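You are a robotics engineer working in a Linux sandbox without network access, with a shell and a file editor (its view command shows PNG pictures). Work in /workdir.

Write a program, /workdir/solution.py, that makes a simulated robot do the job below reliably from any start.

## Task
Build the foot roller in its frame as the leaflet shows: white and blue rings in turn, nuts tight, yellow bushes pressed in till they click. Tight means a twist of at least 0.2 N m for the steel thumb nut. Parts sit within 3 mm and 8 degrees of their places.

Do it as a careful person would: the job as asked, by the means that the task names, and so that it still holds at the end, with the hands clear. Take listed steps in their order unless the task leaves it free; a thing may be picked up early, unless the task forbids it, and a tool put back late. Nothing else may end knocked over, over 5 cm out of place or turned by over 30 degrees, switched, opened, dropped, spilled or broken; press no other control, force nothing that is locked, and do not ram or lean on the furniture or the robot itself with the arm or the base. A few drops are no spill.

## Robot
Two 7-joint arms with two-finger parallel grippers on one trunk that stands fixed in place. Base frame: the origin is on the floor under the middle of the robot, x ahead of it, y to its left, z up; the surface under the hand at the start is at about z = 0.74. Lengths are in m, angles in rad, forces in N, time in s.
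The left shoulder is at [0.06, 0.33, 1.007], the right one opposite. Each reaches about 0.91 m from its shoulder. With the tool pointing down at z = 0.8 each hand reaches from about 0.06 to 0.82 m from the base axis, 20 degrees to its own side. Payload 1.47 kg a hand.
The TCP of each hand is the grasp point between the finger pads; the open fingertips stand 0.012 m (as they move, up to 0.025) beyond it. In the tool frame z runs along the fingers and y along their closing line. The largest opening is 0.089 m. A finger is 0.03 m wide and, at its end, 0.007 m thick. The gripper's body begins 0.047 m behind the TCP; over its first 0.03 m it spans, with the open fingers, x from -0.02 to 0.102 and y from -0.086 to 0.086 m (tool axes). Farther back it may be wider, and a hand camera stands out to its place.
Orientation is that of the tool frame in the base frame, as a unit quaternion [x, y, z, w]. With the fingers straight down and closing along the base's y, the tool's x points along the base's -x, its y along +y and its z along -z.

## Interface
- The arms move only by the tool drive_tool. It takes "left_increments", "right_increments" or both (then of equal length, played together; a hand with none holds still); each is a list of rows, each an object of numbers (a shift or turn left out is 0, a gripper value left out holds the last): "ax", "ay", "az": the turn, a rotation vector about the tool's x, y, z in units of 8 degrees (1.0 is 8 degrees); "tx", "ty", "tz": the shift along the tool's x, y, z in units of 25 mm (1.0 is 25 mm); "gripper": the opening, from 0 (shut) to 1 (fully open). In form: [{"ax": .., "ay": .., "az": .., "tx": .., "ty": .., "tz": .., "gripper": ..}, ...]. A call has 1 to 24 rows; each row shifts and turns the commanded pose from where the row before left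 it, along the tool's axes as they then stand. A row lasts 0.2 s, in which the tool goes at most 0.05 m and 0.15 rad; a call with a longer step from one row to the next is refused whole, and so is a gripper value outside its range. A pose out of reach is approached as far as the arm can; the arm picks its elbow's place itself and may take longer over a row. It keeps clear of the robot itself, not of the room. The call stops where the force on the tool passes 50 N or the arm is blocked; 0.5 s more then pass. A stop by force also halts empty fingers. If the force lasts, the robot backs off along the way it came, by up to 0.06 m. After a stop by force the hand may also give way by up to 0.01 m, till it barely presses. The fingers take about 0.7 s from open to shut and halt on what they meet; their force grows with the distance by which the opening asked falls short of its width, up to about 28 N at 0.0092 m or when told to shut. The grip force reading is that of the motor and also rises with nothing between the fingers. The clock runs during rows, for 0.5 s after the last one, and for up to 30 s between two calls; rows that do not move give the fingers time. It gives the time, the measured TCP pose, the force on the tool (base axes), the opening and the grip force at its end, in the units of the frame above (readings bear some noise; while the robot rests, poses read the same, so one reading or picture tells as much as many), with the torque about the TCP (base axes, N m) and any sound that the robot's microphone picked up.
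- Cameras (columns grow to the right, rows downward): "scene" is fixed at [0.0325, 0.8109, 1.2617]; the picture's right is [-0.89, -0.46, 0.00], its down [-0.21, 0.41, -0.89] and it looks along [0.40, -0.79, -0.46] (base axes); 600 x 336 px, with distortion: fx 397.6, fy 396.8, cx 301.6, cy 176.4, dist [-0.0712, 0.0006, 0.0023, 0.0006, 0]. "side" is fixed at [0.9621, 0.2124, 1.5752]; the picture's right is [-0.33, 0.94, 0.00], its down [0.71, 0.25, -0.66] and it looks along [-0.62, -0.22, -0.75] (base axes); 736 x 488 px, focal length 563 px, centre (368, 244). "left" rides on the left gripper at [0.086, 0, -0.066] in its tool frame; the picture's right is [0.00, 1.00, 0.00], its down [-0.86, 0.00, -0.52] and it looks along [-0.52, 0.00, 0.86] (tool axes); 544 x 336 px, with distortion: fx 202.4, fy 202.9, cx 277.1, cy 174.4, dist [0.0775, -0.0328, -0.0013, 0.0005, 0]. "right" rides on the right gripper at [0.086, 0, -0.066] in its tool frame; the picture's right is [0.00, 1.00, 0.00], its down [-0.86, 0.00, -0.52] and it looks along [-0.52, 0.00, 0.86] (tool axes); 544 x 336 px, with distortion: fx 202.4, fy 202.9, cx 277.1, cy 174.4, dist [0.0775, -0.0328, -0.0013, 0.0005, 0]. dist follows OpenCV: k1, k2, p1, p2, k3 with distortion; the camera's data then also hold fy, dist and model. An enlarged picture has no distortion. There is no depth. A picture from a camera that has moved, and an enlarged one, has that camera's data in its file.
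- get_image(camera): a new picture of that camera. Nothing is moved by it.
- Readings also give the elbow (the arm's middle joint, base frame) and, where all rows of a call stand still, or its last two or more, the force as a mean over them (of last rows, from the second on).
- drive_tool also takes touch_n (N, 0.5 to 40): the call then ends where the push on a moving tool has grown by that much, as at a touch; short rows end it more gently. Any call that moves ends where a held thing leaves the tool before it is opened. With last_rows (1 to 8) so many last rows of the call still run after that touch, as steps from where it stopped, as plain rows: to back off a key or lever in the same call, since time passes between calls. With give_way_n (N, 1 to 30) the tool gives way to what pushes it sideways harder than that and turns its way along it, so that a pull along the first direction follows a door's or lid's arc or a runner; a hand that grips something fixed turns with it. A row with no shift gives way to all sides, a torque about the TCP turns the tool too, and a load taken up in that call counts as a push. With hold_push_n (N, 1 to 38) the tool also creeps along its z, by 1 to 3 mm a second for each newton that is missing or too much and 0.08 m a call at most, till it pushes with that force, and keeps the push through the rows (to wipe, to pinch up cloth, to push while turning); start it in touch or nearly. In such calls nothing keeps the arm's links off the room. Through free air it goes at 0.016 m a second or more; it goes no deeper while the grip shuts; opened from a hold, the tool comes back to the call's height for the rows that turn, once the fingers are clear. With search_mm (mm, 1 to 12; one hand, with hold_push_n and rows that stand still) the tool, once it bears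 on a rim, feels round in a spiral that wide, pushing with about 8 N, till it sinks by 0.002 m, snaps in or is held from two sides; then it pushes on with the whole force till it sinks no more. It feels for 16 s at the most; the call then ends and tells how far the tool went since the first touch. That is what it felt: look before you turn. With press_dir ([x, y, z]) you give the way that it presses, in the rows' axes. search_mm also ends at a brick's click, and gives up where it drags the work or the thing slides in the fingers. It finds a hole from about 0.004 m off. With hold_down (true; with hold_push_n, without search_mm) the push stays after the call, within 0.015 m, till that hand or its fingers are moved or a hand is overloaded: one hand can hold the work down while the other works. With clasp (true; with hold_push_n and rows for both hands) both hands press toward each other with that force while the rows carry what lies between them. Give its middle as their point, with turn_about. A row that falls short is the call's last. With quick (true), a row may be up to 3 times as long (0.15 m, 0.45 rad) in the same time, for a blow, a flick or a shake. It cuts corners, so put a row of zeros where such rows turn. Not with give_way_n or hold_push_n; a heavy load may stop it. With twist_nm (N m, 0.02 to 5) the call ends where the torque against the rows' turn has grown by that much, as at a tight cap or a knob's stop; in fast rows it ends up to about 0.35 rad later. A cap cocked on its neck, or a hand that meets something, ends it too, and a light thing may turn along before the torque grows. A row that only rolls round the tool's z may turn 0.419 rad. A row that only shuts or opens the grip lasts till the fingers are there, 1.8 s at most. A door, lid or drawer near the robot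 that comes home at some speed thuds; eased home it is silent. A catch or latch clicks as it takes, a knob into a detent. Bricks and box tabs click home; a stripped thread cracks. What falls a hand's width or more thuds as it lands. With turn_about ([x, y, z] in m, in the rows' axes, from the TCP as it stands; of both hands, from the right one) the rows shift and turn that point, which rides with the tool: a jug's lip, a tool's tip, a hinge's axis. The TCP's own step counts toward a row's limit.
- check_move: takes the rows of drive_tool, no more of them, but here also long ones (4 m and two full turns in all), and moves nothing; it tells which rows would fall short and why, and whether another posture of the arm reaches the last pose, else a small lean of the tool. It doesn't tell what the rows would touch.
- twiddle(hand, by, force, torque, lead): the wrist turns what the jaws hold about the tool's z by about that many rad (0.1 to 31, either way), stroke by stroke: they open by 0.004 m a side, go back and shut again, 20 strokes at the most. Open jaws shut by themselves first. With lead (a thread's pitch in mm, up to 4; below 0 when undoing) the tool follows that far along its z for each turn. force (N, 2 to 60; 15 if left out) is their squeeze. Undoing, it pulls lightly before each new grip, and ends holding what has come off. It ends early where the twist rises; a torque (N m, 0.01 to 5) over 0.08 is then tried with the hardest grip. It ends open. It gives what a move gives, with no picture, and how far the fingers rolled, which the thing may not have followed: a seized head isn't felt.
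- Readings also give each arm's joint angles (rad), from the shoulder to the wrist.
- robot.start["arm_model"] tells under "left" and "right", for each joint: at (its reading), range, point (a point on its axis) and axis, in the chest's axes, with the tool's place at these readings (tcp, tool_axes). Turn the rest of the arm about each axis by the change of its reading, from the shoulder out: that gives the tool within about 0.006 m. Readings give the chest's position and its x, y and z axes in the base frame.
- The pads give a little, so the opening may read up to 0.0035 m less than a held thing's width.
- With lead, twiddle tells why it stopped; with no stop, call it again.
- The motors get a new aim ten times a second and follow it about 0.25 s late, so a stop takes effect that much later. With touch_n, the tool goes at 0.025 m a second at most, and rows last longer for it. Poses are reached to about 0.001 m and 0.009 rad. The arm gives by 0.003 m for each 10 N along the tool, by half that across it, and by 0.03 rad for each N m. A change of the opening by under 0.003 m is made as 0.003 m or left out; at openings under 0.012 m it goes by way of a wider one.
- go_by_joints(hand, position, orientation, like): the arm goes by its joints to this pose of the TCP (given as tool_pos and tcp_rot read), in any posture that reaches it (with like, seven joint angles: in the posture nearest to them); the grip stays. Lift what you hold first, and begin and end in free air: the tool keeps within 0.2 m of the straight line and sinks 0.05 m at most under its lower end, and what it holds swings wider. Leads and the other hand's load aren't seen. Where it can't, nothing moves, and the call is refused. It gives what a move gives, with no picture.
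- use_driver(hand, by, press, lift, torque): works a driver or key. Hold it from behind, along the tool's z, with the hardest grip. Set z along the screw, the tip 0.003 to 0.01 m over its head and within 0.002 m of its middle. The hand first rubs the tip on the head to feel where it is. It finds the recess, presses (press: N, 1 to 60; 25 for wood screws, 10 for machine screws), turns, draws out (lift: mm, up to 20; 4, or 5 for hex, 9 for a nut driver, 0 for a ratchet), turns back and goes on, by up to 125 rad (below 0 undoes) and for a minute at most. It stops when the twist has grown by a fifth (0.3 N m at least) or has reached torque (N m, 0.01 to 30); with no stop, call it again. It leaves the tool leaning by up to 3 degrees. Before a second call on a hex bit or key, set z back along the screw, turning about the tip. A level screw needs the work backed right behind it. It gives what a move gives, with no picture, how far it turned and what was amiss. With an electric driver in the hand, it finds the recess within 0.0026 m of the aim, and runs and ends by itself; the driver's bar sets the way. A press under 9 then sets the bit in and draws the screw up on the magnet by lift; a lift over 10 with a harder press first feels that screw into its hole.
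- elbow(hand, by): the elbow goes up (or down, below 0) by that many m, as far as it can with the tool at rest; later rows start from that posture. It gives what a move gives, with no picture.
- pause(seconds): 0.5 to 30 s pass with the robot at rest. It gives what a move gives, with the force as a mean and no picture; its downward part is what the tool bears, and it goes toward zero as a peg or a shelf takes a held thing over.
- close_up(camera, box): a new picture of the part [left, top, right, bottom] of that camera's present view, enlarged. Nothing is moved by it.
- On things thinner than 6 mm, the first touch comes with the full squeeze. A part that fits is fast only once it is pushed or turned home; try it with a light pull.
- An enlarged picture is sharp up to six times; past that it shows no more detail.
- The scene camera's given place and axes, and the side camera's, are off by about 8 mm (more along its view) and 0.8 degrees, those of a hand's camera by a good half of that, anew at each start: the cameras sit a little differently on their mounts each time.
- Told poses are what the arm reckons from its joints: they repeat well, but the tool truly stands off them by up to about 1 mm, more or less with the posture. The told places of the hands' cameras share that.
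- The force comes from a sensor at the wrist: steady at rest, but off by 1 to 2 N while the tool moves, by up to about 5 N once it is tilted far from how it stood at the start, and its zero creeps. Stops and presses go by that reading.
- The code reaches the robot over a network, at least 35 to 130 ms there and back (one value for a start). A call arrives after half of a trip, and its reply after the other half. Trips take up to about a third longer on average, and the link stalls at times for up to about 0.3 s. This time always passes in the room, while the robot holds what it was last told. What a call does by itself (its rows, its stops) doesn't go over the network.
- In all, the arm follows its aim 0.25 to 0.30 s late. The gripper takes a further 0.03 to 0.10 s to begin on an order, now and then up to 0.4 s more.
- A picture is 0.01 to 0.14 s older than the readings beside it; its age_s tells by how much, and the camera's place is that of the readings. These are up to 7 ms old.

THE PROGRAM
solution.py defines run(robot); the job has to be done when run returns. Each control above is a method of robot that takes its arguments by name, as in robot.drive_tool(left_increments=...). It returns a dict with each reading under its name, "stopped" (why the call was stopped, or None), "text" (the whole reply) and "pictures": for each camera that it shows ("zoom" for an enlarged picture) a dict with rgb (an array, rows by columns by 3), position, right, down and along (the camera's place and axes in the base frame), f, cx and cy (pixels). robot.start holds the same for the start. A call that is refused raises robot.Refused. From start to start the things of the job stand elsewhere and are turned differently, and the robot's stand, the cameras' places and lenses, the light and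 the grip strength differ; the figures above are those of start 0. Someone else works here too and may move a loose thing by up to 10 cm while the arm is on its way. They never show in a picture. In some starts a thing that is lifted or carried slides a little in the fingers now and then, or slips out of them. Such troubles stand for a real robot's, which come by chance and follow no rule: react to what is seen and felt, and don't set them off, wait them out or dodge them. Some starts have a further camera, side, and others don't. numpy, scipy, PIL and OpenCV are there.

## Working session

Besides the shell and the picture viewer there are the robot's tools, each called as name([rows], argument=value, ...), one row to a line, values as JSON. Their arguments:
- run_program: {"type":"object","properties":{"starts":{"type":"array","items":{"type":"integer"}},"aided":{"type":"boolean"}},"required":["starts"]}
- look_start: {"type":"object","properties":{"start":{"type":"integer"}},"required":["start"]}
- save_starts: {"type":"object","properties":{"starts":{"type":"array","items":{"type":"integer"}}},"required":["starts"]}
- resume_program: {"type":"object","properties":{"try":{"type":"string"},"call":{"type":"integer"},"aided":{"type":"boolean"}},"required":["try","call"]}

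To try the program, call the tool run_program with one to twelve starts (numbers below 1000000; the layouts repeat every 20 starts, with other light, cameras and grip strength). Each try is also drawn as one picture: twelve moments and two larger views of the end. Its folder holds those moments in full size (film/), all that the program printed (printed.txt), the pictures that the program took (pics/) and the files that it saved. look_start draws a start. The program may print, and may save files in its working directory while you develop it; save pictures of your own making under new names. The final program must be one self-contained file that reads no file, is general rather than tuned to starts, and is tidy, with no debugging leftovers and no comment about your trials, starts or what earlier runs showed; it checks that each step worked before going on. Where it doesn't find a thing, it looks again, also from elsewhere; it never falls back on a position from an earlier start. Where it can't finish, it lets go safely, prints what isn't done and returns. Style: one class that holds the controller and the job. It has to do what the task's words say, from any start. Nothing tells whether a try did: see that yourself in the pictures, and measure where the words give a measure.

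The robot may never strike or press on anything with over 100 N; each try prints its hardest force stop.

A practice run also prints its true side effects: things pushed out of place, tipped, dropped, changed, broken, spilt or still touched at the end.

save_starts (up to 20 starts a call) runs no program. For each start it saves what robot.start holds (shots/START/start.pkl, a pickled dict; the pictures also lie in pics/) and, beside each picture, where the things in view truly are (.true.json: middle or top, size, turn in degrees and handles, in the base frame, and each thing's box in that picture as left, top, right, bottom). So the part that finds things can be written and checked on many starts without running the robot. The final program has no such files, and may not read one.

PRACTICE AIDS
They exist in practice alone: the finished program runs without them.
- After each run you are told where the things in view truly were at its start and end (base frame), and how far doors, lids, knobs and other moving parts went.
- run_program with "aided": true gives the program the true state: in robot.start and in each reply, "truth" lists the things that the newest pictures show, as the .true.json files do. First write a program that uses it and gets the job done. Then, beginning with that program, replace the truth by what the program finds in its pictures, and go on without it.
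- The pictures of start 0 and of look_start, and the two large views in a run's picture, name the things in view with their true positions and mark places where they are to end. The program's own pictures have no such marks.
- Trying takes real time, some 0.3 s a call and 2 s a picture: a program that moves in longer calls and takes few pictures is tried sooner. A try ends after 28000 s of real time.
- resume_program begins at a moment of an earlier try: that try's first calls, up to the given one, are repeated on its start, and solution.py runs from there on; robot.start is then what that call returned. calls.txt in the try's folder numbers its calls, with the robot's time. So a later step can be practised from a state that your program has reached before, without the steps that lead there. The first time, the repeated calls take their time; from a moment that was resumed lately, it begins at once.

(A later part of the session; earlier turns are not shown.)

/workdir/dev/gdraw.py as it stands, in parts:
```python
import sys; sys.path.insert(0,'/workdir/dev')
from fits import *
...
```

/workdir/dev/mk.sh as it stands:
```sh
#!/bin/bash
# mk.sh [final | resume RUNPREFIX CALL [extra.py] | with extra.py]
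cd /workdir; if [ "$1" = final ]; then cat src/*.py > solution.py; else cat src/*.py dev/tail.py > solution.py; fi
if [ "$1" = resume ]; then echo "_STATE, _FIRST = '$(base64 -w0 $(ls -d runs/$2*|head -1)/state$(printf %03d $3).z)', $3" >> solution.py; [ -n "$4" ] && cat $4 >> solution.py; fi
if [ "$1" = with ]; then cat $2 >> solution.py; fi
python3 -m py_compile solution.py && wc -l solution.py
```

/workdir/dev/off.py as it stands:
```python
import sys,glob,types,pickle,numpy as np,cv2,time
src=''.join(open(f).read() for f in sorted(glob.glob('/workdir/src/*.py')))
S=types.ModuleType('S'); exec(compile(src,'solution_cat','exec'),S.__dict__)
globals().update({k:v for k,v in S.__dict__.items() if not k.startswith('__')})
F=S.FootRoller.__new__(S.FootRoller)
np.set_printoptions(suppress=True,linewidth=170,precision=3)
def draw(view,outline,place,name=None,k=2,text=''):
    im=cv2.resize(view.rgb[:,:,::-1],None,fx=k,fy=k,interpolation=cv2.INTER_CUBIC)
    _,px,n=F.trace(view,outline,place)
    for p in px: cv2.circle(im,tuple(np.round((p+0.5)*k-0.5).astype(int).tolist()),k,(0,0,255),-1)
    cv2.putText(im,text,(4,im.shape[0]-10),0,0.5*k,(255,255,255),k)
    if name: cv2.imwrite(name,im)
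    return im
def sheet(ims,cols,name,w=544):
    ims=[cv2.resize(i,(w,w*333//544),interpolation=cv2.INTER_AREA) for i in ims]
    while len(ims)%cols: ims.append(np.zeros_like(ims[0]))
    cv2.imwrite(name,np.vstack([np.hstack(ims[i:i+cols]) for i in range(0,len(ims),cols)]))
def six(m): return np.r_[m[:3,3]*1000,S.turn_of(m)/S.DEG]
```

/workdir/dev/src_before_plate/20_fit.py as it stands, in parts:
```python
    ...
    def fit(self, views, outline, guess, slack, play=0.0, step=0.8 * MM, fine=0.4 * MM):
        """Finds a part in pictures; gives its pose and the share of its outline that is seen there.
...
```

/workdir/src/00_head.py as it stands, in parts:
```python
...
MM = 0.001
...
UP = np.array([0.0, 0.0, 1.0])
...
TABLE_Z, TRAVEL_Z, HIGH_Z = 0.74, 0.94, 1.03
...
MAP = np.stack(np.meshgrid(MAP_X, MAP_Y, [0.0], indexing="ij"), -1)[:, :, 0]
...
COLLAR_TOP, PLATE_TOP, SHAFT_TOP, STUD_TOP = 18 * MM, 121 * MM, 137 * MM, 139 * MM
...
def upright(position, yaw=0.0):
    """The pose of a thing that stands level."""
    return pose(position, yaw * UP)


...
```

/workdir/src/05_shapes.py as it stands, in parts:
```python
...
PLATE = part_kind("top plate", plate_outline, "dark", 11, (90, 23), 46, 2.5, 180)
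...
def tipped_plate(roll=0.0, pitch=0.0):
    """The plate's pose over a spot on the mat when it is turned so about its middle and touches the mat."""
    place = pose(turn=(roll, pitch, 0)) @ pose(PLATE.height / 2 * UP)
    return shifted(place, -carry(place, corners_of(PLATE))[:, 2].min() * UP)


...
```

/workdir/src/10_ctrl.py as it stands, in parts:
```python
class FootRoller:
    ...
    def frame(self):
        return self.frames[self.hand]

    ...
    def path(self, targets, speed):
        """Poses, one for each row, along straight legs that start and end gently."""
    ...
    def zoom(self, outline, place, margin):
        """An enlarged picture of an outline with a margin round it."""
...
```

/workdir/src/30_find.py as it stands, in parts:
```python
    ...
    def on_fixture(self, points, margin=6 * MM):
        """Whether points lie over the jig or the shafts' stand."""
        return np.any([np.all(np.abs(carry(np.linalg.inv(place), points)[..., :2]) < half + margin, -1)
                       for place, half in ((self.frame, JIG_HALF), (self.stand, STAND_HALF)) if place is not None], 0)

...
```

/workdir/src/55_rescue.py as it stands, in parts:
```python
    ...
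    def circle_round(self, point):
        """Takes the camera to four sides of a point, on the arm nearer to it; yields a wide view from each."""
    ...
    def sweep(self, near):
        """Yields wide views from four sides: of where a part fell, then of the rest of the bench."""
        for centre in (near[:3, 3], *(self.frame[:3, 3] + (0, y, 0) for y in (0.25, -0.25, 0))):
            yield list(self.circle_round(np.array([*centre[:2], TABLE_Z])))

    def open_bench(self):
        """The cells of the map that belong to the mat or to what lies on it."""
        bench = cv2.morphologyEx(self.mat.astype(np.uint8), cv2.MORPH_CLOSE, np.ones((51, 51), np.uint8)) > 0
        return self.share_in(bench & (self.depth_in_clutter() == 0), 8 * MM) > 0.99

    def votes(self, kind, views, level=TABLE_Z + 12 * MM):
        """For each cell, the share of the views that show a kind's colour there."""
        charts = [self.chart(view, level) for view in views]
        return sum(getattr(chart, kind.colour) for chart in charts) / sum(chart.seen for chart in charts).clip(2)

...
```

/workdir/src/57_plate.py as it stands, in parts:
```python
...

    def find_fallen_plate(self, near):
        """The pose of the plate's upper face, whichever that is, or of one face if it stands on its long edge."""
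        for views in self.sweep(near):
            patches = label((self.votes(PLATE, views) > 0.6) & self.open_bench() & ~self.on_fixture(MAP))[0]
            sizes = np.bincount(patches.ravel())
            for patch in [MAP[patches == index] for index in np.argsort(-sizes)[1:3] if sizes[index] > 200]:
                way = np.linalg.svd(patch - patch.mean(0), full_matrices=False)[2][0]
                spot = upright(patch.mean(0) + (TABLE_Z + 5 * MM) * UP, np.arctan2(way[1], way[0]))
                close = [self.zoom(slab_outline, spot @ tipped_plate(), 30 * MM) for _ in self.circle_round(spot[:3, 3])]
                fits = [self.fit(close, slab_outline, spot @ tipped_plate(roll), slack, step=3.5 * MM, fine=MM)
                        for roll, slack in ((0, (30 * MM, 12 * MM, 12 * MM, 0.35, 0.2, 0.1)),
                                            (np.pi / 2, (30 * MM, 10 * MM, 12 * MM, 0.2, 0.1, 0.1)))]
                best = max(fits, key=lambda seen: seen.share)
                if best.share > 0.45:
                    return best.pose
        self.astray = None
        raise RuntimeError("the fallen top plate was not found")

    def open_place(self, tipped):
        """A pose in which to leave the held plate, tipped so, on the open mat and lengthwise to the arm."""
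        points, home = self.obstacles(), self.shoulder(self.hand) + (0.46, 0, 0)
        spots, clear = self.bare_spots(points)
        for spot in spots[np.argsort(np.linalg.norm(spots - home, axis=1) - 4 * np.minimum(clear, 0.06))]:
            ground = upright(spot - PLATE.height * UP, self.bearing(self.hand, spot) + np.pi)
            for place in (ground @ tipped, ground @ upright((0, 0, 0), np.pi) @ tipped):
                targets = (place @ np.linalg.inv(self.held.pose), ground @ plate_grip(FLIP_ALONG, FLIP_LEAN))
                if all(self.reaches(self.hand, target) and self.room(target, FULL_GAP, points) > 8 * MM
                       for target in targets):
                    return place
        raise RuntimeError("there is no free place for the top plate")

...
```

```bash
cd /workdir; for s in 0 1 2 3; do echo "== $s"; awk '/^ADD 12/{p=1} p' runs/033_start$s/log.txt | grep -a "TROUBLE\|find_fallen_plate\|pick_up\|open_place\|SETTLE\|on_spindle\|heard" | cut -c1-200 | sed 's/  #\([0-9]*\) .*heard/#\1 heard/' | head -42; done
```

```text
== 0
#282 heard: thud
TROUBLE Trying again: the top plate has slipped out of the fingers.
 fit69 on_spindle plate 0.17 d[-1.9, 1.1, -3.7, 0.0, -0.8, 2.1] at[403.4, -52.1, 870.2]
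 fit70 on_spindle plate 0.21 d[-2.0, -2.6, -3.9, 0.1, -0.2, -0.3] at[407.1, -52.2, 884.4]
 fit71 find_fallen_plate slab 0.79 d[-6.3, 0.1, 0.8, 1.1, 5.2, 0.5] at[291.8, 91.3, 756.8] tilt5 [0.82, 0.89, 0.76, 0.74] [('side p', [0.292, 0.091, 0.753], 5)]
 fit72 find_fallen_plate slab 0.20 d[-5.5, -6.0, 0.1, -13.6, 0.7, -4.6] at[297.6, 91.6, 762.0] tilt76 [0.43, 0.22, 0.18, 0.03] [('side p', [0.292, 0.091, 0.753], 5)]
SETTLE_PLATE [] call 308
 pick_up left -6.0 [292.2, 92.5, 770.6] yaw85 lean0 flips False
 open_place left [548.0, 332.0, 749.9, -0.0, -0.0, -179.8] tool [548.0, 332.0, 763.8, 180.0, 0.4, -0.0]
 fit73 find_fallen_plate slab 0.62 d[1.1, 0.3, -6.7, -0.8, -0.1, 0.1] at[548.5, 331.3, 749.3] tilt1 [0.48, 0.6, 0.69, 0.63] [('side p', [0.549, 0.332, 0.745], 0)]
 fit74 find_fallen_plate slab 0.34 d[-29.3, 8.5, -12.1, 6.5, 2.4, 3.1] at[518.1, 337.5, 776.5] tilt96 [0.42, 0.3, 0.39, 0.06] []
TROUBLE Trying again: the top plate has slipped out of the fingers.
 fit77 on_spindle plate 0.21 d[-2.0, -1.2, -3.5, -0.1, 0.1, 0.4] at[405.7, -52.2, 870.4]
 fit78 on_spindle plate 0.14 d[-1.1, -2.1, -6.5, -0.0, 0.0, 0.8] at[406.6, -51.3, 881.8]
 fit79 find_fallen_plate slab 0.71 d[-1.6, 2.2, -6.2, 0.6, -0.1, -0.1] at[526.6, 6.0, 749.8] tilt1 [0.68, 0.75, 0.91, 0.44] [('side p', [0.528, 0.006, 0.745], 0)]
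 fit80 find_fallen_plate slab 0.21 d[1.2, -7.7, 13.2, -5.1, -0.3, -4.5] at[506.8, -1.3, 760.3] tilt85 [0.32, 0.18, 0.17, 0.24] [('side p', [0.528, 0.006, 0.745], 0)]
SETTLE_PLATE [] call 379
 pick_up left -1.1 [511.0, 77.4, 770.2] yaw103 lean0.6 flips False
 open_place left [548.0, 332.0, 749.9, -0.0, -0.0, -179.8] tool [474.8, 331.7, 768.2, -171.9, -0.4, -53.2]
TROUBLE Trying again: the top plate has slipped out of the fingers.
 fit84 on_spindle plate 0.19 d[3.0, -1.8, 0.7, 0.1, -0.5, -0.9] at[406.3, -47.2, 874.5]
 fit85 on_spindle plate 0.22 d[-2.0, 0.8, -5.5, -0.1, 0.2, -1.1] at[403.6, -52.2, 882.9]
 fit86 find_fallen_plate slab 0.71 d[2.0, -1.5, -6.5, -0.1, 0.5, -0.2] at[491.7, 66.5, 749.5] tilt1 [0.67, 0.75, 0.85, 0.3] [('side p', [0.493, 0.066, 0.745], 0)]
 fit87 find_fallen_plate slab 0.30 d[-0.7, -3.4, -12.3, 11.9, -2.3, 7.1] at[484.6, 61.4, 764.6] tilt102 [0.23, 0.38, 0.36, 0.19] [('side p', [0.493, 0.066, 0.745], 0)]
#453 heard: thud
TROUBLE Trying again: the top plate has slipped out of the fingers.
 fit90 on_spindle plate 0.17 d[-1.8, 1.9, -2.4, 0.3, -0.3, -0.1] at[402.6, -52.0, 871.5]
 fit91 on_spindle plate 0.27 d[-1.5, -2.8, -4.8, -0.1, -0.4, -0.2] at[407.3, -51.7, 883.5]
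 fit92 find_fallen_plate slab 0.57 d[0.9, -1.2, -6.6, 1.0, 0.4, -0.2] at[484.5, 61.8, 749.4] tilt1 [0.53, 0.62, 0.8, 0.44] [('side p', [0.485, 0.062, 0.745], 0)]
 fit93 find_fallen_plate slab 0.31 d[2.7, 5.1, -12.5, 13.7, -0.1, -0.1] at[476.1, 61.0, 773.1] tilt104 [0.33, 0.3, 0.42, 0.23] [('side p', [0.485, 0.062, 0.745], 0)]
 fit101 on_spindle plate 0.65 d[0.7, 0.0, -0.3, 0.2, 0.1, 0.2] at[404.5, -49.5, 873.5]
== 1
#362 heard: thud
TROUBLE Trying again: the top plate has slipped out of the fingers.
 fit91 on_spindle plate 0.18 d[1.9, 2.0, -1.8, 0.1, -0.4, 0.2] at[552.9, -48.7, 872.1]
 fit92 on_spindle plate 0.23 d[-1.5, 1.4, -4.0, -0.0, -0.3, -0.6] at[553.5, -52.1, 884.5]
 fit93 find_fallen_plate slab 0.80 d[2.1, 0.5, -6.3, -0.8, 0.3, 0.4] at[477.1, 53.4, 749.7] tilt1 [0.85, 0.79, 0.82, 0.36] [('side p', [0.477, 0.054, 0.745], 0)]
 fit94 find_fallen_plate slab 0.18 d[9.0, -9.5, 12.8, -8.3, 3.6, 5.5] at[495.9, 60.4, 758.5] tilt82 [0.16, 0.2, 0.13, 0.29] [('side p', [0.477, 0.054, 0.745], 0)]
#398 heard: thud
TROUBLE Trying again: the top plate has slipped out of the fingers.
 fit97 on_spindle plate 0.20 d[2.6, 2.6, 2.0, -0.1, -0.0, -0.1] at[552.3, -47.9, 875.9]
 fit98 on_spindle plate 0.19 d[2.6, -0.3, -15.2, 0.2, -0.5, -1.5] at[555.2, -48.0, 873.3]
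 fit99 find_fallen_plate slab 0.69 d[-12.8, -6.4, 0.7, -20.4, -0.7, 4.6] at[508.8, 15.6, 756.7] tilt20 [0.53, 0.93, 0.81, 0.57] [('side p', [0.511, 0.016, 0.753], 20)]
 fit100 find_fallen_plate slab 0.13 d[-6.8, -6.6, -12.4, 3.4, 5.7, 4.3] at[496.2, 22.8, 761.4] tilt93 [0.11, 0.16, 0.15, 0.09] [('side p', [0.511, 0.016, 0.753], 20)]
SETTLE_PLATE [] call 425
 pick_up left -4.1 [503.4, 52.6, 772.9] yaw89 lean0.3 flips False
 open_place left [548.0, 332.0, 749.9, -0.0, -0.0, -179.8] tool [511.1, 331.8, 767.2, -177.9, -0.4, -26.9]
 fit101 find_fallen_plate slab 0.70 d[-0.1, 0.3, -6.0, -0.3, 0.0, 0.1] at[547.1, 331.1, 750.0] tilt0 [0.79, 0.67, 0.64, 0.73] [('side p', [0.547, 0.332, 0.745], 0)]
 fit102 find_fallen_plate slab 0.27 d[-6.8, 1.9, 12.0, -12.3, -0.2, 6.2] at[540.2, 313.3, 769.9] tilt78 [0.35, 0.16, 0.46, 0.18] []
TROUBLE Trying again: the top plate has slipped out of the fingers.
 fit105 on_spindle plate 0.14 d[2.2, 1.1, 1.2, -0.2, 0.2, -0.9] at[553.8, -48.4, 875.2]
 fit106 on_spindle plate 0.17 d[2.2, -0.1, -13.5, 0.2, 0.8, -1.4] at[555.0, -48.4, 874.9]
 fit107 find_fallen_plate slab 0.70 d[1.7, -2.0, -5.8, 0.6, 0.2, -0.2] at[636.3, 3.4, 750.2] tilt1 [0.65, 0.83, 0.75, 0.45] [('side p', [0.637, 0.003, 0.745], 0)]
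 fit108 find_fallen_plate slab 0.28 d[20.4, 4.3, -12.1, 9.2, -0.3, -0.4] at[627.5, 22.0, 772.3] tilt99 [0.15, 0.45, 0.27, 0.28] []
SETTLE_PLATE [] call 495
 pick_up left -3.2 [635.9, 39.6, 768.8] yaw91 lean0.3 flips False
TROUBLE Trying again: the top plate has slipped out of the fingers.
 fit110 on_spindle plate 0.16 d[2.2, 1.3, -2.6, -0.1, -1.0, -0.3] at[553.6, -48.3, 871.3]
 fit111 on_spindle plate 0.17 d[2.0, 1.9, -10.8, -0.1, -0.1, 0.2] at[553.0, -48.6, 877.7]
 fit112 find_fallen_plate slab 0.72 d[-0.9, 0.3, -6.0, -2.0, -0.3, -0.5] at[639.3, 3.2, 750.0] tilt2 [0.67, 0.85, 0.77, 0.45] [('side p', [0.639, 0.003, 0.745], 0)]
 fit113 find_fallen_plate slab 0.26 d[6.1, 5.5, 13.8, -8.5, -0.6, -4.1] at[619.9, -4.3, 773.5] tilt81 [0.17, 0.49, 0.18, 0.35] []
#551 heard: thud
TROUBLE Trying again: the top plate has slipped out of the fingers.
 fit118 on_spindle plate 0.15 d[2.2, -0.2, 1.9, -0.0, 0.3, 0.0] at[555.1, -48.3, 875.8]
 fit119 on_spindle plate 0.17 d[2.0, 0.0, -12.4, -0.1, 0.2, -0.8] at[554.9, -48.5, 876.0]
 fit120 find_fallen_plate slab 0.81 d[0.7, -2.4, -6.1, 0.6, 0.2, -0.0] at[659.2, -42.7, 749.9] tilt1 [0.8, 0.81, 0.93, 0.48] [('side p', [0.659, -0.043, 0.745], 0)]
 fit121 find_fallen_plate slab 0.39 d[12.6, 4.8, -12.1, 7.6, 0.0, -0.2] at[650.4, -30.6, 772.8] tilt98 [0.4, 0.49, 0.21, 0.38] []
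 fit125 on_spindle plate 0.73 d[0.9, 0.5, 0.5, -0.2, 0.3, 0.2] at[554.9, -50.9, 876.7]
== 2
#271 heard: thud
TROUBLE Trying again: the top plate has slipped out of the fingers.
 fit67 on_spindle plate 0.21 d[-1.6, -0.1, -3.1, 0.1, 0.0, -1.8] at[455.2, -1.0, 871.4]
 fit68 on_spindle plate 0.17 d[-1.5, -1.1, -5.4, 0.2, -0.7, 0.8] at[456.1, -1.0, 883.7]
 fit69 find_fallen_plate slab 0.76 d[-8.8, 0.1, -2.0, -10.5, -0.0, 1.6] at[421.5, 186.1, 754.0] tilt10 [0.76, 0.91, 0.76, 0.75] [('side p', [0.422, 0.185, 0.75], 11)]
 fit70 find_fallen_plate slab 0.21 d[-14.7, 10.4, 13.0, -8.7, -3.0, 8.2] at[439.2, 177.8, 778.4] tilt82 [0.3, 0.12, 0.18, 0.24] []
SETTLE_PLATE [] call 297
 pick_up left -6.0 [419.0, 186.4, 767.7] yaw84 lean0 flips False
 open_place left [548.0, 332.0, 750.5, -0.0, -0.0, -179.8] tool [548.0, 332.0, 764.4, 180.0, 0.4, -0.0]
 fit71 find_fallen_plate slab 0.67 d[1.4, 0.2, -6.4, 0.0, -0.1, 0.0] at[548.9, 332.4, 749.6] tilt0 [0.57, 0.68, 0.67, 0.84] [('side p', [0.549, 0.332, 0.745], 0)]
 fit72 find_fallen_plate slab 0.34 d[-6.0, -0.1, -12.3, 15.3, 0.5, 6.6] at[541.5, 339.0, 767.9] tilt105 [0.5, 0.24, 0.44, 0.07] [('side p', [0.549, 0.332, 0.745], 0)]
#341 heard: thud
TROUBLE Trying again: the top plate has slipped out of the fingers.
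 fit75 on_spindle plate 0.18 d[-1.9, -0.0, -3.5, -0.1, -1.3, -0.3] at[455.1, -1.4, 871.0]
 fit76 on_spindle plate 0.17 d[-1.7, -0.1, -17.1, -0.1, -0.6, 1.9] at[455.1, -1.1, 871.9]
 fit77 find_fallen_plate slab 0.78 d[-3.3, -0.7, -4.8, -1.0, 0.7, -0.1] at[465.8, 203.9, 751.2] tilt1 [0.76, 0.72, 0.84, 0.79] [('side p', [0.466, 0.204, 0.747], 1)]
 fit78 find_fallen_plate slab 0.18 d[-17.7, -12.0, 12.7, -7.6, -0.1, -4.7] at[483.4, 189.6, 756.0] tilt82 [0.18, 0.19, 0.16, 0.46] [('side p', [0.466, 0.204, 0.747], 1)]
TROUBLE Trying again: the top plate has slipped out of the fingers.
 fit81 on_spindle plate 0.18 d[-1.7, -0.9, -1.0, 0.1, -0.2, 0.3] at[456.0, -1.1, 873.5]
 fit82 on_spindle plate 0.22 d[-1.7, -2.2, -8.3, -0.2, -0.9, 0.1] at[457.3, -1.2, 880.7]
 fit83 find_fallen_plate slab 0.10 d[29.2, 4.2, -1.9, -32.7, 17.7, -4.6] at[353.3, 328.7, 754.1] tilt37 [0.02, 0.16, 0.13, 0.07] []
 fit84 find_fallen_plate slab 0.05 d[24.6, -9.1, -0.2, 13.6, -6.2, 0.6] at[346.0, 336.3, 758.9] tilt104 [0.04, 0.05, 0.17, 0.05] []
 fit85 find_fallen_plate slab 0.16 d[31.4, -3.7, -10.5, -8.3, 3.7, -6.3] at[256.9, 552.1, 745.5] tilt9 [0.21, 0.12, 0.09, 0.2] []
 fit86 find_fallen_plate slab 0.13 d[31.6, -10.8, -12.7, -11.0, 3.2, -1.6] at[246.0, 550.6, 757.2] tilt79 [0.05, 0.28, 0.16, 0.09] []
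 fit87 find_fallen_plate slab 0.11 d[8.9, 12.2, 11.7, -21.9, 2.8, -2.7] at[248.6, -505.2, 767.7] tilt22 [0.09, 0.1, 0.18, 0.13] []
 fit88 find_fallen_plate slab 0.18 d[-18.4, -4.6, -12.7, 14.5, 6.8, 6.6] at[248.5, -532.9, 763.4] tilt104 [0.26, 0.17, 0.1, 0.18] []
 fit89 find_fallen_plate slab 0.05 d[23.6, -10.9, -10.0, 42.8, -5.4, -4.9] at[357.8, -328.5, 746.0] tilt43 [0.02, 0.03, 0.15, 0.06] []
 fit90 find_fallen_plate slab 0.07 d[-0.5, 8.5, -5.8, 4.1, 4.0, 10.2] at[362.5, -354.6, 776.5] tilt94 [0.12, 0.02, 0.02, 0.17] []
TROUBLE Trying again: the fallen top plate was not found.
TROUBLE Trying again: no top plate lies flat on the bench.
 fit91 on_spindle plate 0.21 d[-2.0, 0.2, -2.7, -0.1, -1.1, -1.0] at[454.9, -1.5, 871.9]
 fit92 on_spindle plate 0.21 d[-1.9, 0.1, -14.4, 0.3, -1.1, -1.5] at[454.9, -1.3, 874.6]
 fit93 find_fallen_plate slab 0.06 d[16.8, 11.9, -11.6, -21.1, 4.2, -5.7] at[364.6, 339.6, 744.4] tilt22 [0.06, 0.11, 0.07, 0.05] []
 fit94 find_fallen_plate slab 0.12 d[36.0, 1.4, 1.7, 12.7, -4.2, -4.3] at[339.9, 328.6, 769.4] tilt102 [0.05, 0.24, 0.19, 0.04] []
 fit95 find_fallen_plate slab 0.14 d[26.3, -12.8, -2.4, -8.4, 9.5, -7.1] at[260.7, 554.1, 753.6] tilt13 [0.21, 0.11, 0.06, 0.18] []
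 fit96 find_fallen_plate slab 0.16 d[26.9, -12.0, -12.3, -10.9, 0.2, -1.0] at[241.5, 550.4, 756.0] tilt79 [0.07, 0.25, 0.27, 0.04] []
 fit97 find_fallen_plate slab 0.20 d[-22.6, -8.2, -8.8, -19.0, -5.7, 9.2] at[257.1, -550.8, 747.2] tilt20 [0.24, 0.23, 0.15, 0.16] []
 fit98 find_fallen_plate slab 0.12 d[-25.2, 5.9, -12.3, -13.4, -0.8, 6.6] at[241.9, -550.1, 773.9] tilt77 [0.09, 0.09, 0.26, 0.15] []
 fit99 find_fallen_plate slab 0.07 d[30.5, 6.9, 9.0, 12.7, -1.2, 6.4] at[340.2, -332.6, 765.0] tilt13 [0.04, 0.1, 0.03, 0.1] []
 fit100 find_fallen_plate slab 0.07 d[0.2, 10.6, -2.7, 2.7, 6.6, 5.5] at[365.6, -351.8, 778.6] tilt92 [0.12, 0.0, 0.02, 0.17] []
TROUBLE Trying again: the fallen top plate was not found.
TROUBLE Trying again: no top plate lies flat on the bench.
== 3
TROUBLE Trying again: the top plate has slipped out of the fingers.
 fit69 on_spindle plate 0.18 d[2.7, -0.3, 1.2, -0.0, 0.1, -0.0] at[504.5, 103.2, 875.1]
 fit70 on_spindle plate 0.14 d[2.5, 1.0, -12.2, -0.1, -1.4, -0.1] at[503.2, 103.0, 876.1]
 fit71 find_fallen_plate slab 0.64 d[-22.8, 3.7, -10.9, -4.0, 0.1, -2.5] at[329.5, 213.7, 745.1] tilt4 [0.51, 0.26, 0.81, 0.76] [('side p', [0.33, 0.214, 0.746], 180)]
 fit72 find_fallen_plate slab 0.28 d[-20.1, 5.6, 12.2, -11.1, -2.4, -0.5] at[345.1, 198.9, 773.6] tilt79 [0.31, 0.45, 0.24, 0.21] []
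SETTLE_PLATE [] call 307
 pick_up left -6.0 [328.9, 214.5, 759.0] yaw37 lean0 flips False
 open_place left [548.0, 348.0, 749.8, -0.0, -0.0, -177.9] tool [548.0, 348.0, 763.8, 180.0, 3.3, -0.0]
 fit73 find_fallen_plate slab 0.60 d[0.8, -0.2, -11.2, -0.8, 0.9, 0.3] at[547.9, 348.0, 744.8] tilt1 [0.7, 0.46, 0.63, 0.56] [('side p', [0.549, 0.348, 0.746], 180)]
 fit74 find_fallen_plate slab 0.37 d[-3.6, 0.5, 12.0, -7.3, 0.1, 4.3] at[544.1, 330.5, 768.5] tilt83 [0.48, 0.11, 0.63, 0.25] [('side p', [0.549, 0.348, 0.746], 180)]
SETTLE_PLATE [] call 338
 pick_up left -20.8 [467.9, 345.2, 761.2] yaw-178 lean1.05 flips True
 open_place left [486.4, 345.7, 825.8, -141.8, -2.6, -108.8] tool [521.8, 347.0, 899.4, 165.6, 3.1, -68.3]
 fit75 find_fallen_plate slab 0.62 d[0.5, -0.1, -6.5, -0.5, 0.1, 0.0] at[558.4, 344.4, 749.5] tilt1 [0.53, 0.7, 0.53, 0.74] [('side p', [0.56, 0.344, 0.745], 0)]
 fit76 find_fallen_plate slab 0.18 d[-0.6, -9.3, 12.3, -13.4, 2.5, 3.7] at[558.1, 326.7, 758.7] tilt77 [0.23, 0.09, 0.39, 0.13] [('side p', [0.56, 0.344, 0.745], 0)]
TROUBLE Trying again: the top plate has slipped out of the fingers.
 fit79 on_spindle plate 0.17 d[2.2, -0.7, 2.3, -0.1, -0.5, -0.0] at[504.9, 102.7, 876.1]
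 fit80 on_spindle plate 0.18 d[2.1, -0.9, -12.5, 0.0, -0.5, 1.1] at[505.0, 102.6, 875.8]
 fit81 find_fallen_plate slab 0.52 d[-0.2, 0.0, -11.8, -6.1, -0.3, 0.0] at[581.0, 89.7, 744.2] tilt6 [0.71, 0.59, 0.34, 0.45] [('side p', [0.583, 0.089, 0.746], 180)]
 fit82 find_fallen_plate slab 0.22 d[-16.3, 3.1, 12.5, -7.5, 2.2, -0.3] at[561.6, 104.2, 771.1] tilt83 [0.11, 0.42, 0.14, 0.29] []
SETTLE_PLATE [] call 406
 pick_up right -1.2 [589.3, 17.0, 762.8] yaw-85 lean0.6 flips False
 open_place right [548.0, -324.0, 751.3, -0.0, -0.0, -179.3] tool [474.8, -324.9, 769.6, -171.8, -1.1, -53.1]
 fit83 find_fallen_plate slab 0.52 d[0.5, 0.8, -9.2, -1.3, -0.3, 0.1] at[548.9, -325.5, 746.8] tilt1 [0.76, 0.4, 0.56, 0.48] [('side p', [0.549, -0.326, 0.746], 180)]
 fit84 find_fallen_plate slab 0.37 d[-5.9, 1.8, 12.2, -6.6, 0.4, 3.4] at[542.1, -343.8, 769.8] tilt83 [0.43, 0.1, 0.76, 0.31] []
SETTLE_PLATE [] call 440
 pick_up right -20.8 [468.5, -324.2, 761.6] yaw179 lean1.05 flips True
 open_place right [486.3, -324.8, 827.3, -142.5, -0.9, -109.3] tool [521.8, -324.3, 900.9, 166.1, 1.0, -68.5]
 fit85 find_fallen_plate slab 0.67 d[0.7, 0.3, -4.2, 0.5, 0.3, 0.1] at[557.0, -326.8, 751.8] tilt1 [0.49, 0.7, 0.64, 0.72] [('side p', [0.557, -0.327, 0.745], 0)]
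 fit86 find_fallen_plate slab 0.18 d[0.3, -10.7, 0.1, -8.8, -0.1, 0.3] at[556.6, -332.6, 757.3] tilt81 [0.18, 0.18, 0.12, 0.49] [('side p', [0.557, -0.327, 0.745], 0)]
#484 heard: thud
TROUBLE Trying again: the top plate has slipped out of the fingers.
 fit89 on_spindle plate 0.17 d[2.5, 0.0, 0.3, 0.1, -0.1, -1.4] at[504.9, 98.0, 875.6]
 fit90 on_spindle plate 0.20 d[0.9, -1.1, -10.2, -0.1, -1.4, -2.3] at[503.8, 99.6, 879.6]
 fit91 find_fallen_plate slab 0.66 d[-13.3, 4.1, 2.7, 21.1, -0.8, -4.1] at[560.2, 78.3, 758.7] tilt21 [0.79, 0.54, 0.31, 0.9] [('side p', [0.558, 0.078, 0.753], 21)]
 fit92 find_fallen_plate slab 0.22 d[-17.3, -11.3, 12.3, -4.0, -3.2, -8.3] at[581.9, 73.0, 756.7] tilt86 [0.29, 0.11, 0.14, 0.45] [('side p', [0.558, 0.078, 0.753], 21)]
SETTLE_PLATE [] call 509
 pick_up right -1.2 [557.3, 11.2, 774.8] yaw82 lean-0.3 flips False
 open_place right [548.0, -324.0, 751.3, -0.0, -0.0, -179.3] tool [614.9, -323.2, 768.6, 177.9, 1.1, -26.9]
 fit93 find_fallen_plate slab 0.70 d[0.5, 0.2, -4.2, 0.6, 0.4, -0.1] at[548.4, -323.8, 751.8] tilt1 [0.6, 0.68, 0.75, 0.73] [('side p', [0.548, -0.324, 0.745], 0)]
 fit94 find_fallen_plate slab 0.15 d[-0.3, -11.0, 0.0, -8.9, -0.3, 0.4] at[547.6, -329.5, 757.0] tilt81 [0.07, 0.19, 0.11, 0.47] [('side p', [0.548, -0.324, 0.745], 0)]
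TROUBLE Trying again: the top plate has slipped out of the fingers.
```

View /workdir/runs/033_start2/film.png

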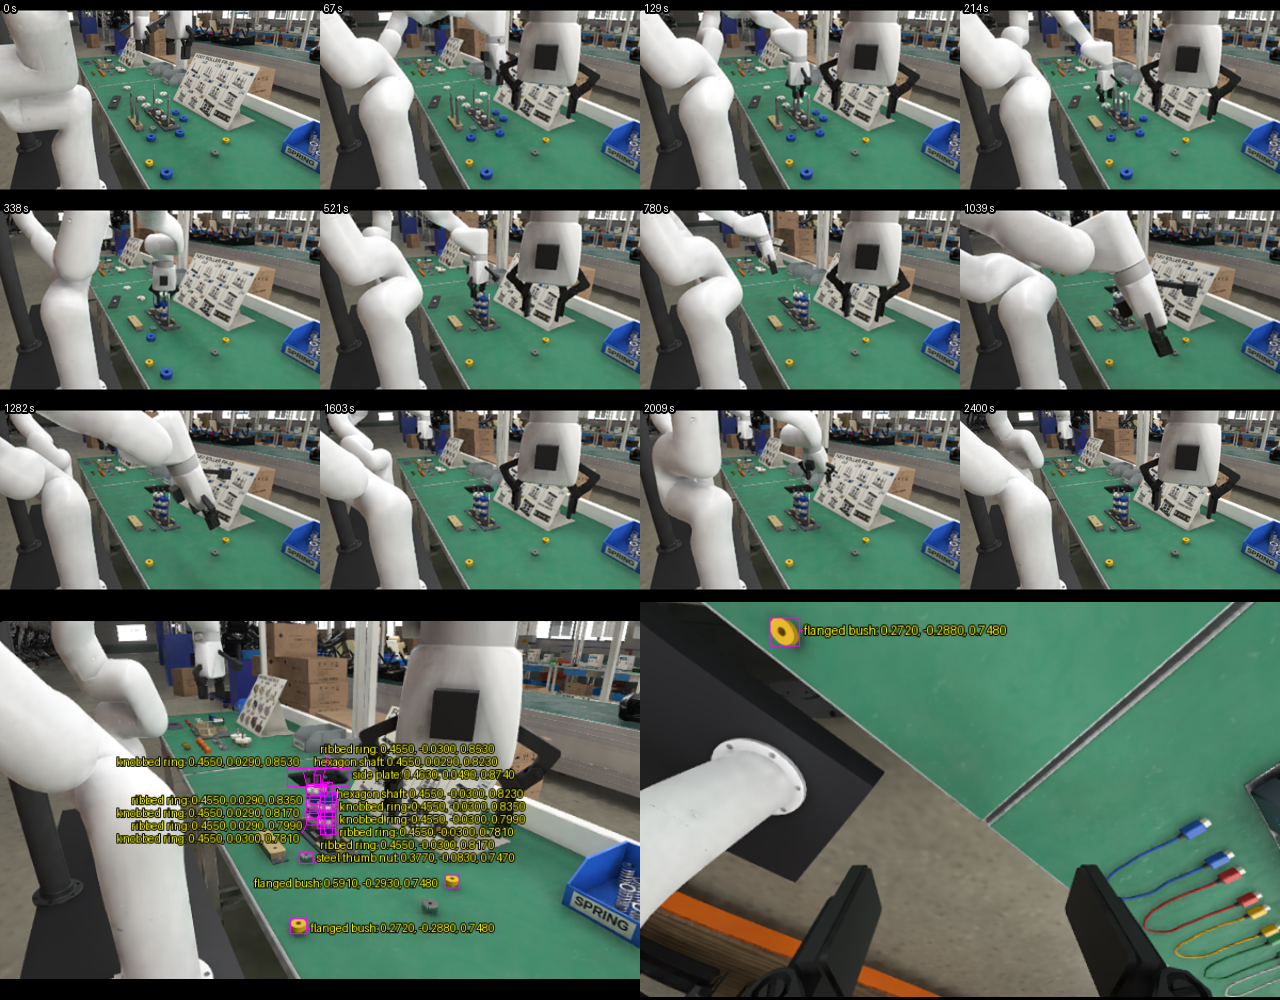

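```bash
cd /workdir; python3 - <<'E'
import sys; sys.path.insert(0,'/workdir/dev'); from ed import *
cut('57_plate.py','    def find_fallen_plate','    def open_place','''    def dark_patches(self, views):
        """Yields the spots under large dark patches, turned along them: on the bench, then on top of the frame."""
        near_frame = np.linalg.norm(MAP[..., :2] - self.frame[:2, 3], axis=2) < 2 * PLATE.half[0]
        for level, area in ((TABLE_Z + 5 * MM, self.open_bench() & ~self.on_fixture(MAP)),
                            (self.frame[2, 3] + PLATE_TOP, near_frame)):
            patches = label((self.votes(PLATE, views, level + 7 * MM) > 0.6) & area)[0]
            sizes = np.bincount(patches.ravel())
            for patch in [MAP[patches == index] for index in np.argsort(-sizes)[1:3] if sizes[index] > 200]:
                way = np.linalg.svd(patch - patch.mean(0), full_matrices=False)[2][0]
                yield upright(patch.mean(0) + level * UP, np.arctan2(way[1], way[0]))

    def find_fallen_plate(self, near):
        """The pose of the plate's upper face, whichever that is, or of one face if it stands on its long edge."""
        for views in self.sweep(near):
            for spot in self.dark_patches(views):
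                close = [self.zoom(slab_outline, spot @ tipped_plate(), 30 * MM) for _ in self.circle_round(spot[:3, 3])]
                fits = [self.fit(close, slab_outline, spot @ tipped_plate(roll), slack, step=3.5 * MM, fine=MM)
                        for roll, slack in ((0, (30 * MM, 12 * MM, 12 * MM, 0.35, 0.2, 0.1)),
                                            (np.pi / 2, (30 * MM, 10 * MM, 12 * MM, 0.2, 0.1, 0.1)))]
                best = max(fits, key=lambda seen: seen.share)
                if best.share > 0.45:
                    return best.pose
        self.astray = None
        raise RuntimeError("the fallen top plate was not found")

''')
E
ls runs/033_start2/state*.z | tail -14 | head -8; grep -n -a "slipped" runs/033_start2/log.txt; grep -a -B2 "slipped" runs/033_start2/log.txt | cut -c1-140 | tail -3
```

```text
runs/033_start2/state224.z
runs/033_start2/state242.z
runs/033_start2/state260.z
runs/033_start2/state271.z
runs/033_start2/state341.z
runs/033_start2/state378.z
runs/033_start2/state468.z
runs/033_start2/state528.z
299:TROUBLE Trying again: the top plate has slipped out of the fingers.
371:TROUBLE Trying again: the top plate has slipped out of the fingers.
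409:TROUBLE Trying again: the top plate has slipped out of the fingers.
  #377 drive l t794 r1  p[467.6, 203.8, 801.9] F[0.1, 0.3, -1.0] M[-0.06, 0.02, 0.01] g46.1 q[0.6, 0.2, -0.3, 2.4, 0.1, 0.6, -1.3] 
  #378 drive l t798 r17  p[454.8, 0.2, 922.9] F[0.2, 0.6, 0.2] M[-0.11, 0.01, 0.01] g50.4 q[0.8, 0.2, -0.1, 1.9, 0.0, 1.0, -0.9] 
TROUBLE Trying again: the top plate has slipped out of the fingers.
```

```bash
cd /workdir; dev/mk.sh resume 033_start2 378
```

```text
1601 solution.py
```

resume_program(try="033_start2", call=378, aided=true)

```text
start 2: the program ran to its end; ended at 3396 s after 935 calls; force stops 0; side effects: none; picture: runs/034_start2/film.png
truly, at the start (base frame, m): hexagon shaft middle [0.325, 0.035, 0.815], turned -90.0 degrees; knobbed ring middle [0.529, 0.19, 0.749], turned -100.0 degrees; ribbed ring middle [0.34, -0.148, 0.749], turned 154.0 degrees; knobbed ring middle [0.459, 0.275, 0.749], turned 13.0 degrees; ribbed ring middle [0.545, 0.013, 0.749], turned -158.0 degrees; knobbed ring middle [0.613, 0.288, 0.749], turned -166.0 degrees; hexagon shaft middle [0.325, -0.035, 0.815], turned -90.0 degrees; ribbed ring middle [0.542, -0.062, 0.749], turned -83.0 degrees; knobbed ring middle [0.445, 0.162, 0.749], turned 61.0 degrees; ribbed ring middle [0.459, -0.167, 0.749], turned -46.0 degrees; knobbed ring middle [0.444, 0.504, 0.749], turned 3.0 degrees; ribbed ring middle [0.3, -0.356, 0.749], turned 24.0 degrees; side plate middle [0.308, 0.298, 0.745], turned 66.0 degrees; flanged bush middle [0.272, -0.288, 0.748], turned -103.0 degrees; steel thumb nut middle [0.377, -0.083, 0.747], turned 179.0 degrees; flanged bush middle [0.591, -0.293, 0.748], turned -41.0 degrees
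truly, at the end (base frame, m): hexagon shaft middle [0.455, 0.029, 0.823], turned -90.0 degrees; knobbed ring middle [0.455, -0.03, 0.799], turned -119.0 degrees; ribbed ring middle [0.455, 0.029, 0.835], turned 179.0 degrees; knobbed ring middle [0.455, 0.029, 0.817], turned 0.0 degrees; ribbed ring middle [0.455, -0.03, 0.781], turned -179.0 degrees; knobbed ring middle [0.455, -0.03, 0.835], turned 180.0 degrees; hexagon shaft middle [0.455, -0.03, 0.823], turned -90.0 degrees; ribbed ring middle [0.455, 0.029, 0.799], turned -60.0 degrees; knobbed ring middle [0.455, 0.03, 0.781], turned 60.0 degrees; ribbed ring middle [0.455, -0.03, 0.817], turned 1.0 degrees; knobbed ring middle [0.455, 0.029, 0.853], turned -60.0 degrees; ribbed ring middle [0.455, -0.03, 0.853], turned 59.0 degrees; side plate middle [0.463, 0.049, 0.874], turned 107.0 degrees; flanged bush middle [0.272, -0.288, 0.748], turned -103.0 degrees; steel thumb nut middle [0.377, -0.083, 0.747], turned 179.0 degrees; flanged bush middle [0.591, -0.293, 0.748], turned -41.0 degrees
Trying again: the fallen top plate was not found.
Trying again: no top plate lies flat on the bench.
Trying again: the fallen top plate was not found.
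Trying again: no top plate lies flat on the bench.
Trying again: the fallen top plate was not found.
Trying again: no top plate lies flat on the bench.
Trying again: the fallen top plate was not found.
Stopped because no top plate lies flat on the bench. Not done: top plate, thumb nut, thumb nut, yellow bush, yellow bush.
fitted 12 calls 1313
```

```bash
cd /workdir; grep -a "TROUBLE\|find_fallen_plate\|pick_up\|open_place\|SETTLE\|on_spindle\|heard" runs/034_start2/log.txt | cut -c1-200 | head -24; cat dev/fits.py
```

```text
 fit1 on_spindle plate 0.20 d[1.9, -0.2, 0.1, -0.1, -0.2, 0.6] at[455.3, 2.5, 874.6]
 fit2 on_spindle plate 0.21 d[-2.3, -2.0, -6.7, 0.2, 0.2, -0.0] at[457.0, -1.7, 882.4]
 fit3 find_fallen_plate slab 0.08 d[22.5, -10.3, 2.3, -20.9, 13.1, 2.6] at[343.0, 337.2, 758.3] tilt25 [0.07, 0.09, 0.15, 0.06] []
 fit4 find_fallen_plate slab 0.05 d[3.9, -7.1, -1.3, 14.2, -6.8, -10.0] at[354.6, 352.9, 760.9] tilt103 [0.05, 0.16, 0.06, 0.04] []
 fit5 find_fallen_plate slab 0.21 d[-24.9, -8.7, -12.7, -12.3, -10.2, 7.4] at[462.6, 49.9, 872.8] tilt16 [0.47, 0.23, 0.19, 0.1] [('knobbe', [0.455, 0.029, 0.853], 1), ('side p', [0.463, 0.049, 0.874]
 fit6 find_fallen_plate slab 0.22 d[3.3, -10.3, 8.0, 1.4, -6.3, -6.6] at[460.7, 21.4, 887.2] tilt91 [0.26, 0.25, 0.14, 0.19] []
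 fit7 find_fallen_plate slab 0.11 d[22.9, 0.2, -6.6, -14.2, -10.6, -5.5] at[376.5, -37.6, 878.9] tilt18 [0.05, 0.1, 0.13, 0.24] []
 fit8 find_fallen_plate slab 0.20 d[-9.0, -11.9, 12.4, -15.5, -5.4, -1.6] at[397.1, -67.9, 885.6] tilt74 [0.11, 0.41, 0.2, 0.21] []
 fit9 find_fallen_plate slab 0.18 d[32.8, -4.3, -11.7, -12.3, 2.9, -7.6] at[257.1, 551.9, 744.3] tilt13 [0.22, 0.15, 0.1, 0.24] []
 fit10 find_fallen_plate slab 0.20 d[27.1, -3.6, -12.2, 11.1, -5.4, -6.8] at[247.1, 544.5, 764.4] tilt101 [0.2, 0.22, 0.1, 0.21] []
 fit11 find_fallen_plate slab 0.14 d[-6.0, -4.2, -13.8, -12.7, 8.7, -5.7] at[445.2, 116.2, 871.7] tilt15 [0.17, 0.2, 0.06, 0.12] []
 fit12 find_fallen_plate slab 0.20 d[-30.6, 5.8, -11.9, 11.4, -7.0, -6.7] at[444.7, 89.5, 903.3] tilt101 [0.12, 0.25, 0.15, 0.26] []
 fit13 find_fallen_plate slab 0.14 d[13.7, 3.7, -3.8, -19.3, -12.0, 4.5] at[258.4, -501.8, 752.2] tilt23 [0.15, 0.13, 0.15, 0.02] []
 fit14 find_fallen_plate slab 0.09 d[-31.6, 9.8, -11.8, -11.0, -0.0, 7.5] at[246.8, -545.7, 777.8] tilt79 [0.11, 0.06, 0.27, 0.07] []
 fit15 find_fallen_plate slab 0.14 d[-20.0, -12.6, 12.6, 9.5, -9.0, -5.6] at[281.8, -39.1, 899.2] tilt13 [0.21, 0.1, 0.11, 0.17] []
 fit16 find_fallen_plate slab 0.14 d[-0.7, -9.7, 12.2, -10.5, -6.3, -8.1] at[280.2, -59.0, 888.9] tilt79 [0.11, 0.06, 0.21, 0.16] []
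 fit17 find_fallen_plate slab 0.07 d[-23.1, -8.1, 12.6, -6.7, -11.9, -6.1] at[402.3, -142.6, 899.2] tilt14 [0.02, 0.06, 0.09, 0.09] []
 fit18 find_fallen_plate slab 0.06 d[6.3, 6.6, -13.2, 9.0, 1.9, 9.7] at[435.6, -145.2, 905.2] tilt99 [0.02, 0.06, 0.21, 0.06] []
 fit19 find_fallen_plate slab 0.06 d[-26.9, -10.9, -10.6, 10.0, 8.4, 5.1] at[339.2, -341.5, 745.4] tilt13 [0.08, 0.08, 0.04, 0.04] []
 fit20 find_fallen_plate slab 0.07 d[-2.1, 5.6, 5.4, -3.3, 2.0, -10.2] at[354.2, -361.3, 773.6] tilt87 [0.11, 0.01, 0.02, 0.18] []
 fit21 find_fallen_plate slab 0.28 d[31.3, -1.1, -4.8, -33.8, -13.8, -8.0] at[466.8, 53.1, 881.9] tilt36 [0.34, 0.53, 0.14, 0.23] [('side p', [0.463, 0.049, 0.874], 49)]
 fit22 find_fallen_plate slab 0.17 d[31.7, -8.6, 7.6, 12.1, 5.3, 7.4] at[455.7, 48.5, 890.0] tilt102 [0.15, 0.13, 0.32, 0.19] [('side p', [0.463, 0.049, 0.874], 49)]
 fit23 find_fallen_plate slab 0.18 d[5.3, 7.7, -2.2, 22.9, 13.4, -7.4] at[478.2, -4.3, 884.4] tilt27 [0.18, 0.12, 0.21, 0.18] []
 fit24 find_fallen_plate slab 0.16 d[18.8, -7.2, -12.6, -8.0, -0.5, 3.8] at[473.3, 8.3, 891.4] tilt82 [0.11, 0.13, 0.18, 0.37] []
from off import *
def loadfit(run,n):
    f=pickle.load(open(sorted(glob.glob(f'runs/{run}*/fit{n:03d}.pkl'),key=len)[0],'rb')); v=f['view']; v['rgb']=cv2.imdecode(v['rgb'],1); f['view']=SimpleNamespace(**v)
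    f['views']=[f['view']]+[unpack(x) for x in f.get('views',[])]; return f
def unpack(v): return SimpleNamespace(**dict(v,rgb=cv2.imdecode(v['rgb'],1)))
KINDS={k.name:k for k in (SHAFT,WHITE,BLUE,PLATE,NUT,BUSH)}
def outl(f): return getattr(S,f['outline'],None) or KINDS[f['outline'][:-8]].solid
if __name__=='__main__':
    run=sys.argv[1]; ims=[]; redo='redo' in sys.argv
    for n in [int(a) for a in sys.argv[2:] if a.isdigit()]:
        f=loadfit(run,n); o=outl(f)
        if redo:
            r=F.fit(f['views'],o,f['guess'],*f['args'],**f['kw']); f['pose']=r.pose; f['share']=r.share; print(n,round(r.share,2),six(np.linalg.inv(f['guess'])@r.pose))
        im=draw(f['view'],o,f['pose'])[::-1,::-1].copy(); cv2.putText(im,f"{n} {f['who']} {f['share']:.2f}",(5,40),0,1.2,(0,255,255),2); ims.append(im)
    sheet(ims,min(3,len(ims)),'dev/t1.png')
```

```bash
cd /workdir; python3 - <<'E'
import sys; sys.path.insert(0,'/workdir/dev'); from ed import *
cut('57_plate.py','    def dark_patches','    def open_place','''    def find_fallen_plate(self, near):
        """The pose of the plate's upper face, whichever that is, or of one face if it stands on its long edge."""
        for views in self.sweep(near):
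            patches = label((self.votes(PLATE, views) > 0.6) & self.open_bench() & ~self.on_fixture(MAP))[0]
            sizes = np.bincount(patches.ravel())
            for patch in [MAP[patches == index] for index in np.argsort(-sizes)[1:3] if sizes[index] > 200]:
                way = np.linalg.svd(patch - patch.mean(0), full_matrices=False)[2][0]
                spot = upright(patch.mean(0) + (TABLE_Z + 5 * MM) * UP, np.arctan2(way[1], way[0]))
                close = [self.zoom(slab_outline, spot @ tipped_plate(), 30 * MM) for _ in self.circle_round(spot[:3, 3])]
                fits = [self.fit(close, slab_outline, spot @ tipped_plate(roll), slack, step=3.5 * MM, fine=MM)
                        for roll, slack in ((0, (30 * MM, 12 * MM, 12 * MM, 0.35, 0.2, 0.1)),
                                            (np.pi / 2, (30 * MM, 10 * MM, 12 * MM, 0.2, 0.1, 0.1)))]
                best = max(fits, key=lambda seen: seen.share)
                if best.share > 0.45:
                    return best.pose
        self.astray = None
        raise RuntimeError("the fallen top plate was not found")

''')
E
ls runs/030_start104/state*.z | tail -12; grep -a "TROUBLE\|^ADD 1[5-9]" runs/030_start104/log.txt | cut -c1-150; dev/mk.sh resume 030_start104 423
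```

```text
runs/030_start104/state296.z
runs/030_start104/state320.z
runs/030_start104/state331.z
runs/030_start104/state379.z
runs/030_start104/state399.z
runs/030_start104/state423.z
runs/030_start104/state452.z
runs/030_start104/state488.z
runs/030_start104/state522.z
runs/030_start104/state557.z
runs/030_start104/state590.z
runs/030_start104/state624.z
TROUBLE Trying again: the top plate has slipped out of the fingers.
TROUBLE Trying again: the thumb nut has slipped out of the fingers.
ADD 15 yellow bush 30 call 399
TROUBLE Trying again: the yellow bush has slipped out of the fingers.
TROUBLE Trying again: the right arm fell short of its aim.
TROUBLE Trying again: the fingers did not close on the yellow bush.
TROUBLE Trying again: the fingers did not close on the yellow bush.
TROUBLE Trying again: the fingers did not close on the yellow bush.
TROUBLE Trying again: the fingers did not close on the yellow bush.
TROUBLE Trying again: the fingers did not close on the yellow bush.
TROUBLE Stopped because the fingers did not close on the yellow bush. Not done: yellow bush, yellow bush.
1594 solution.py
```

resume_program(try="030_start104", call=423, aided=true)

```text
start 104: the program ran to its end; ended at 1415 s after 133 calls; force stops 0; side effects: none; picture: runs/035_start104/film.png
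truly, at the start (base frame, m): hexagon shaft middle [0.375, -0.015, 0.815], turned -90.0 degrees; knobbed ring middle [0.638, 0.01, 0.749], turned -90.0 degrees; ribbed ring middle [0.514, -0.258, 0.749], turned 24.0 degrees; knobbed ring middle [0.555, 0.336, 0.749], turned -135.0 degrees; ribbed ring middle [0.382, -0.49, 0.749], turned 122.0 degrees; knobbed ring middle [0.4, 0.107, 0.749], turned 121.0 degrees; hexagon shaft middle [0.375, -0.085, 0.815], turned -90.0 degrees; ribbed ring middle [0.653, -0.113, 0.749], turned 136.0 degrees; knobbed ring middle [0.437, -0.102, 0.749], turned -83.0 degrees; ribbed ring middle [0.53, -0.352, 0.749], turned -82.0 degrees; knobbed ring middle [0.74, 0.121, 0.749], turned -38.0 degrees; ribbed ring middle [0.576, -0.165, 0.749], turned -143.0 degrees; side plate middle [0.457, 0.283, 0.745], turned -84.0 degrees; flanged bush middle [0.313, 0.045, 0.748], turned 104.0 degrees; steel thumb nut middle [0.304, -0.099, 0.747], turned 173.0 degrees; flanged bush middle [0.571, -0.074, 0.748], turned 65.0 degrees
truly, at the end (base frame, m): hexagon shaft middle [0.505, -0.02, 0.823], turned -90.0 degrees; knobbed ring middle [0.506, -0.08, 0.799], turned -60.0 degrees; ribbed ring middle [0.505, -0.08, 0.817], turned 60.0 degrees; knobbed ring middle [0.505, -0.02, 0.853], turned 180.0 degrees; ribbed ring middle [0.506, -0.08, 0.853], turned 180.0 degrees; knobbed ring middle [0.505, -0.02, 0.817], turned 120.0 degrees; hexagon shaft middle [0.505, -0.08, 0.823], turned -90.0 degrees; ribbed ring middle [0.505, -0.02, 0.799], turned 120.0 degrees; knobbed ring middle [0.505, -0.02, 0.781], turned -60.0 degrees; ribbed ring middle [0.505, -0.02, 0.835], turned -60.0 degrees; knobbed ring middle [0.506, -0.08, 0.835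], turned -60.0 degrees; ribbed ring middle [0.505, -0.08, 0.781], turned -60.0 degrees; side plate middle [0.505, -0.05, 0.869], turned -90.0 degrees; flanged bush middle [0.506, -0.08, 0.877], turned 95.0 degrees; steel thumb nut middle [0.505, 0.026, 0.882], turned 164.0 degrees; flanged bush middle [0.505, -0.02, 0.877], turned 50.0 degrees
fitted 17 calls 556
```

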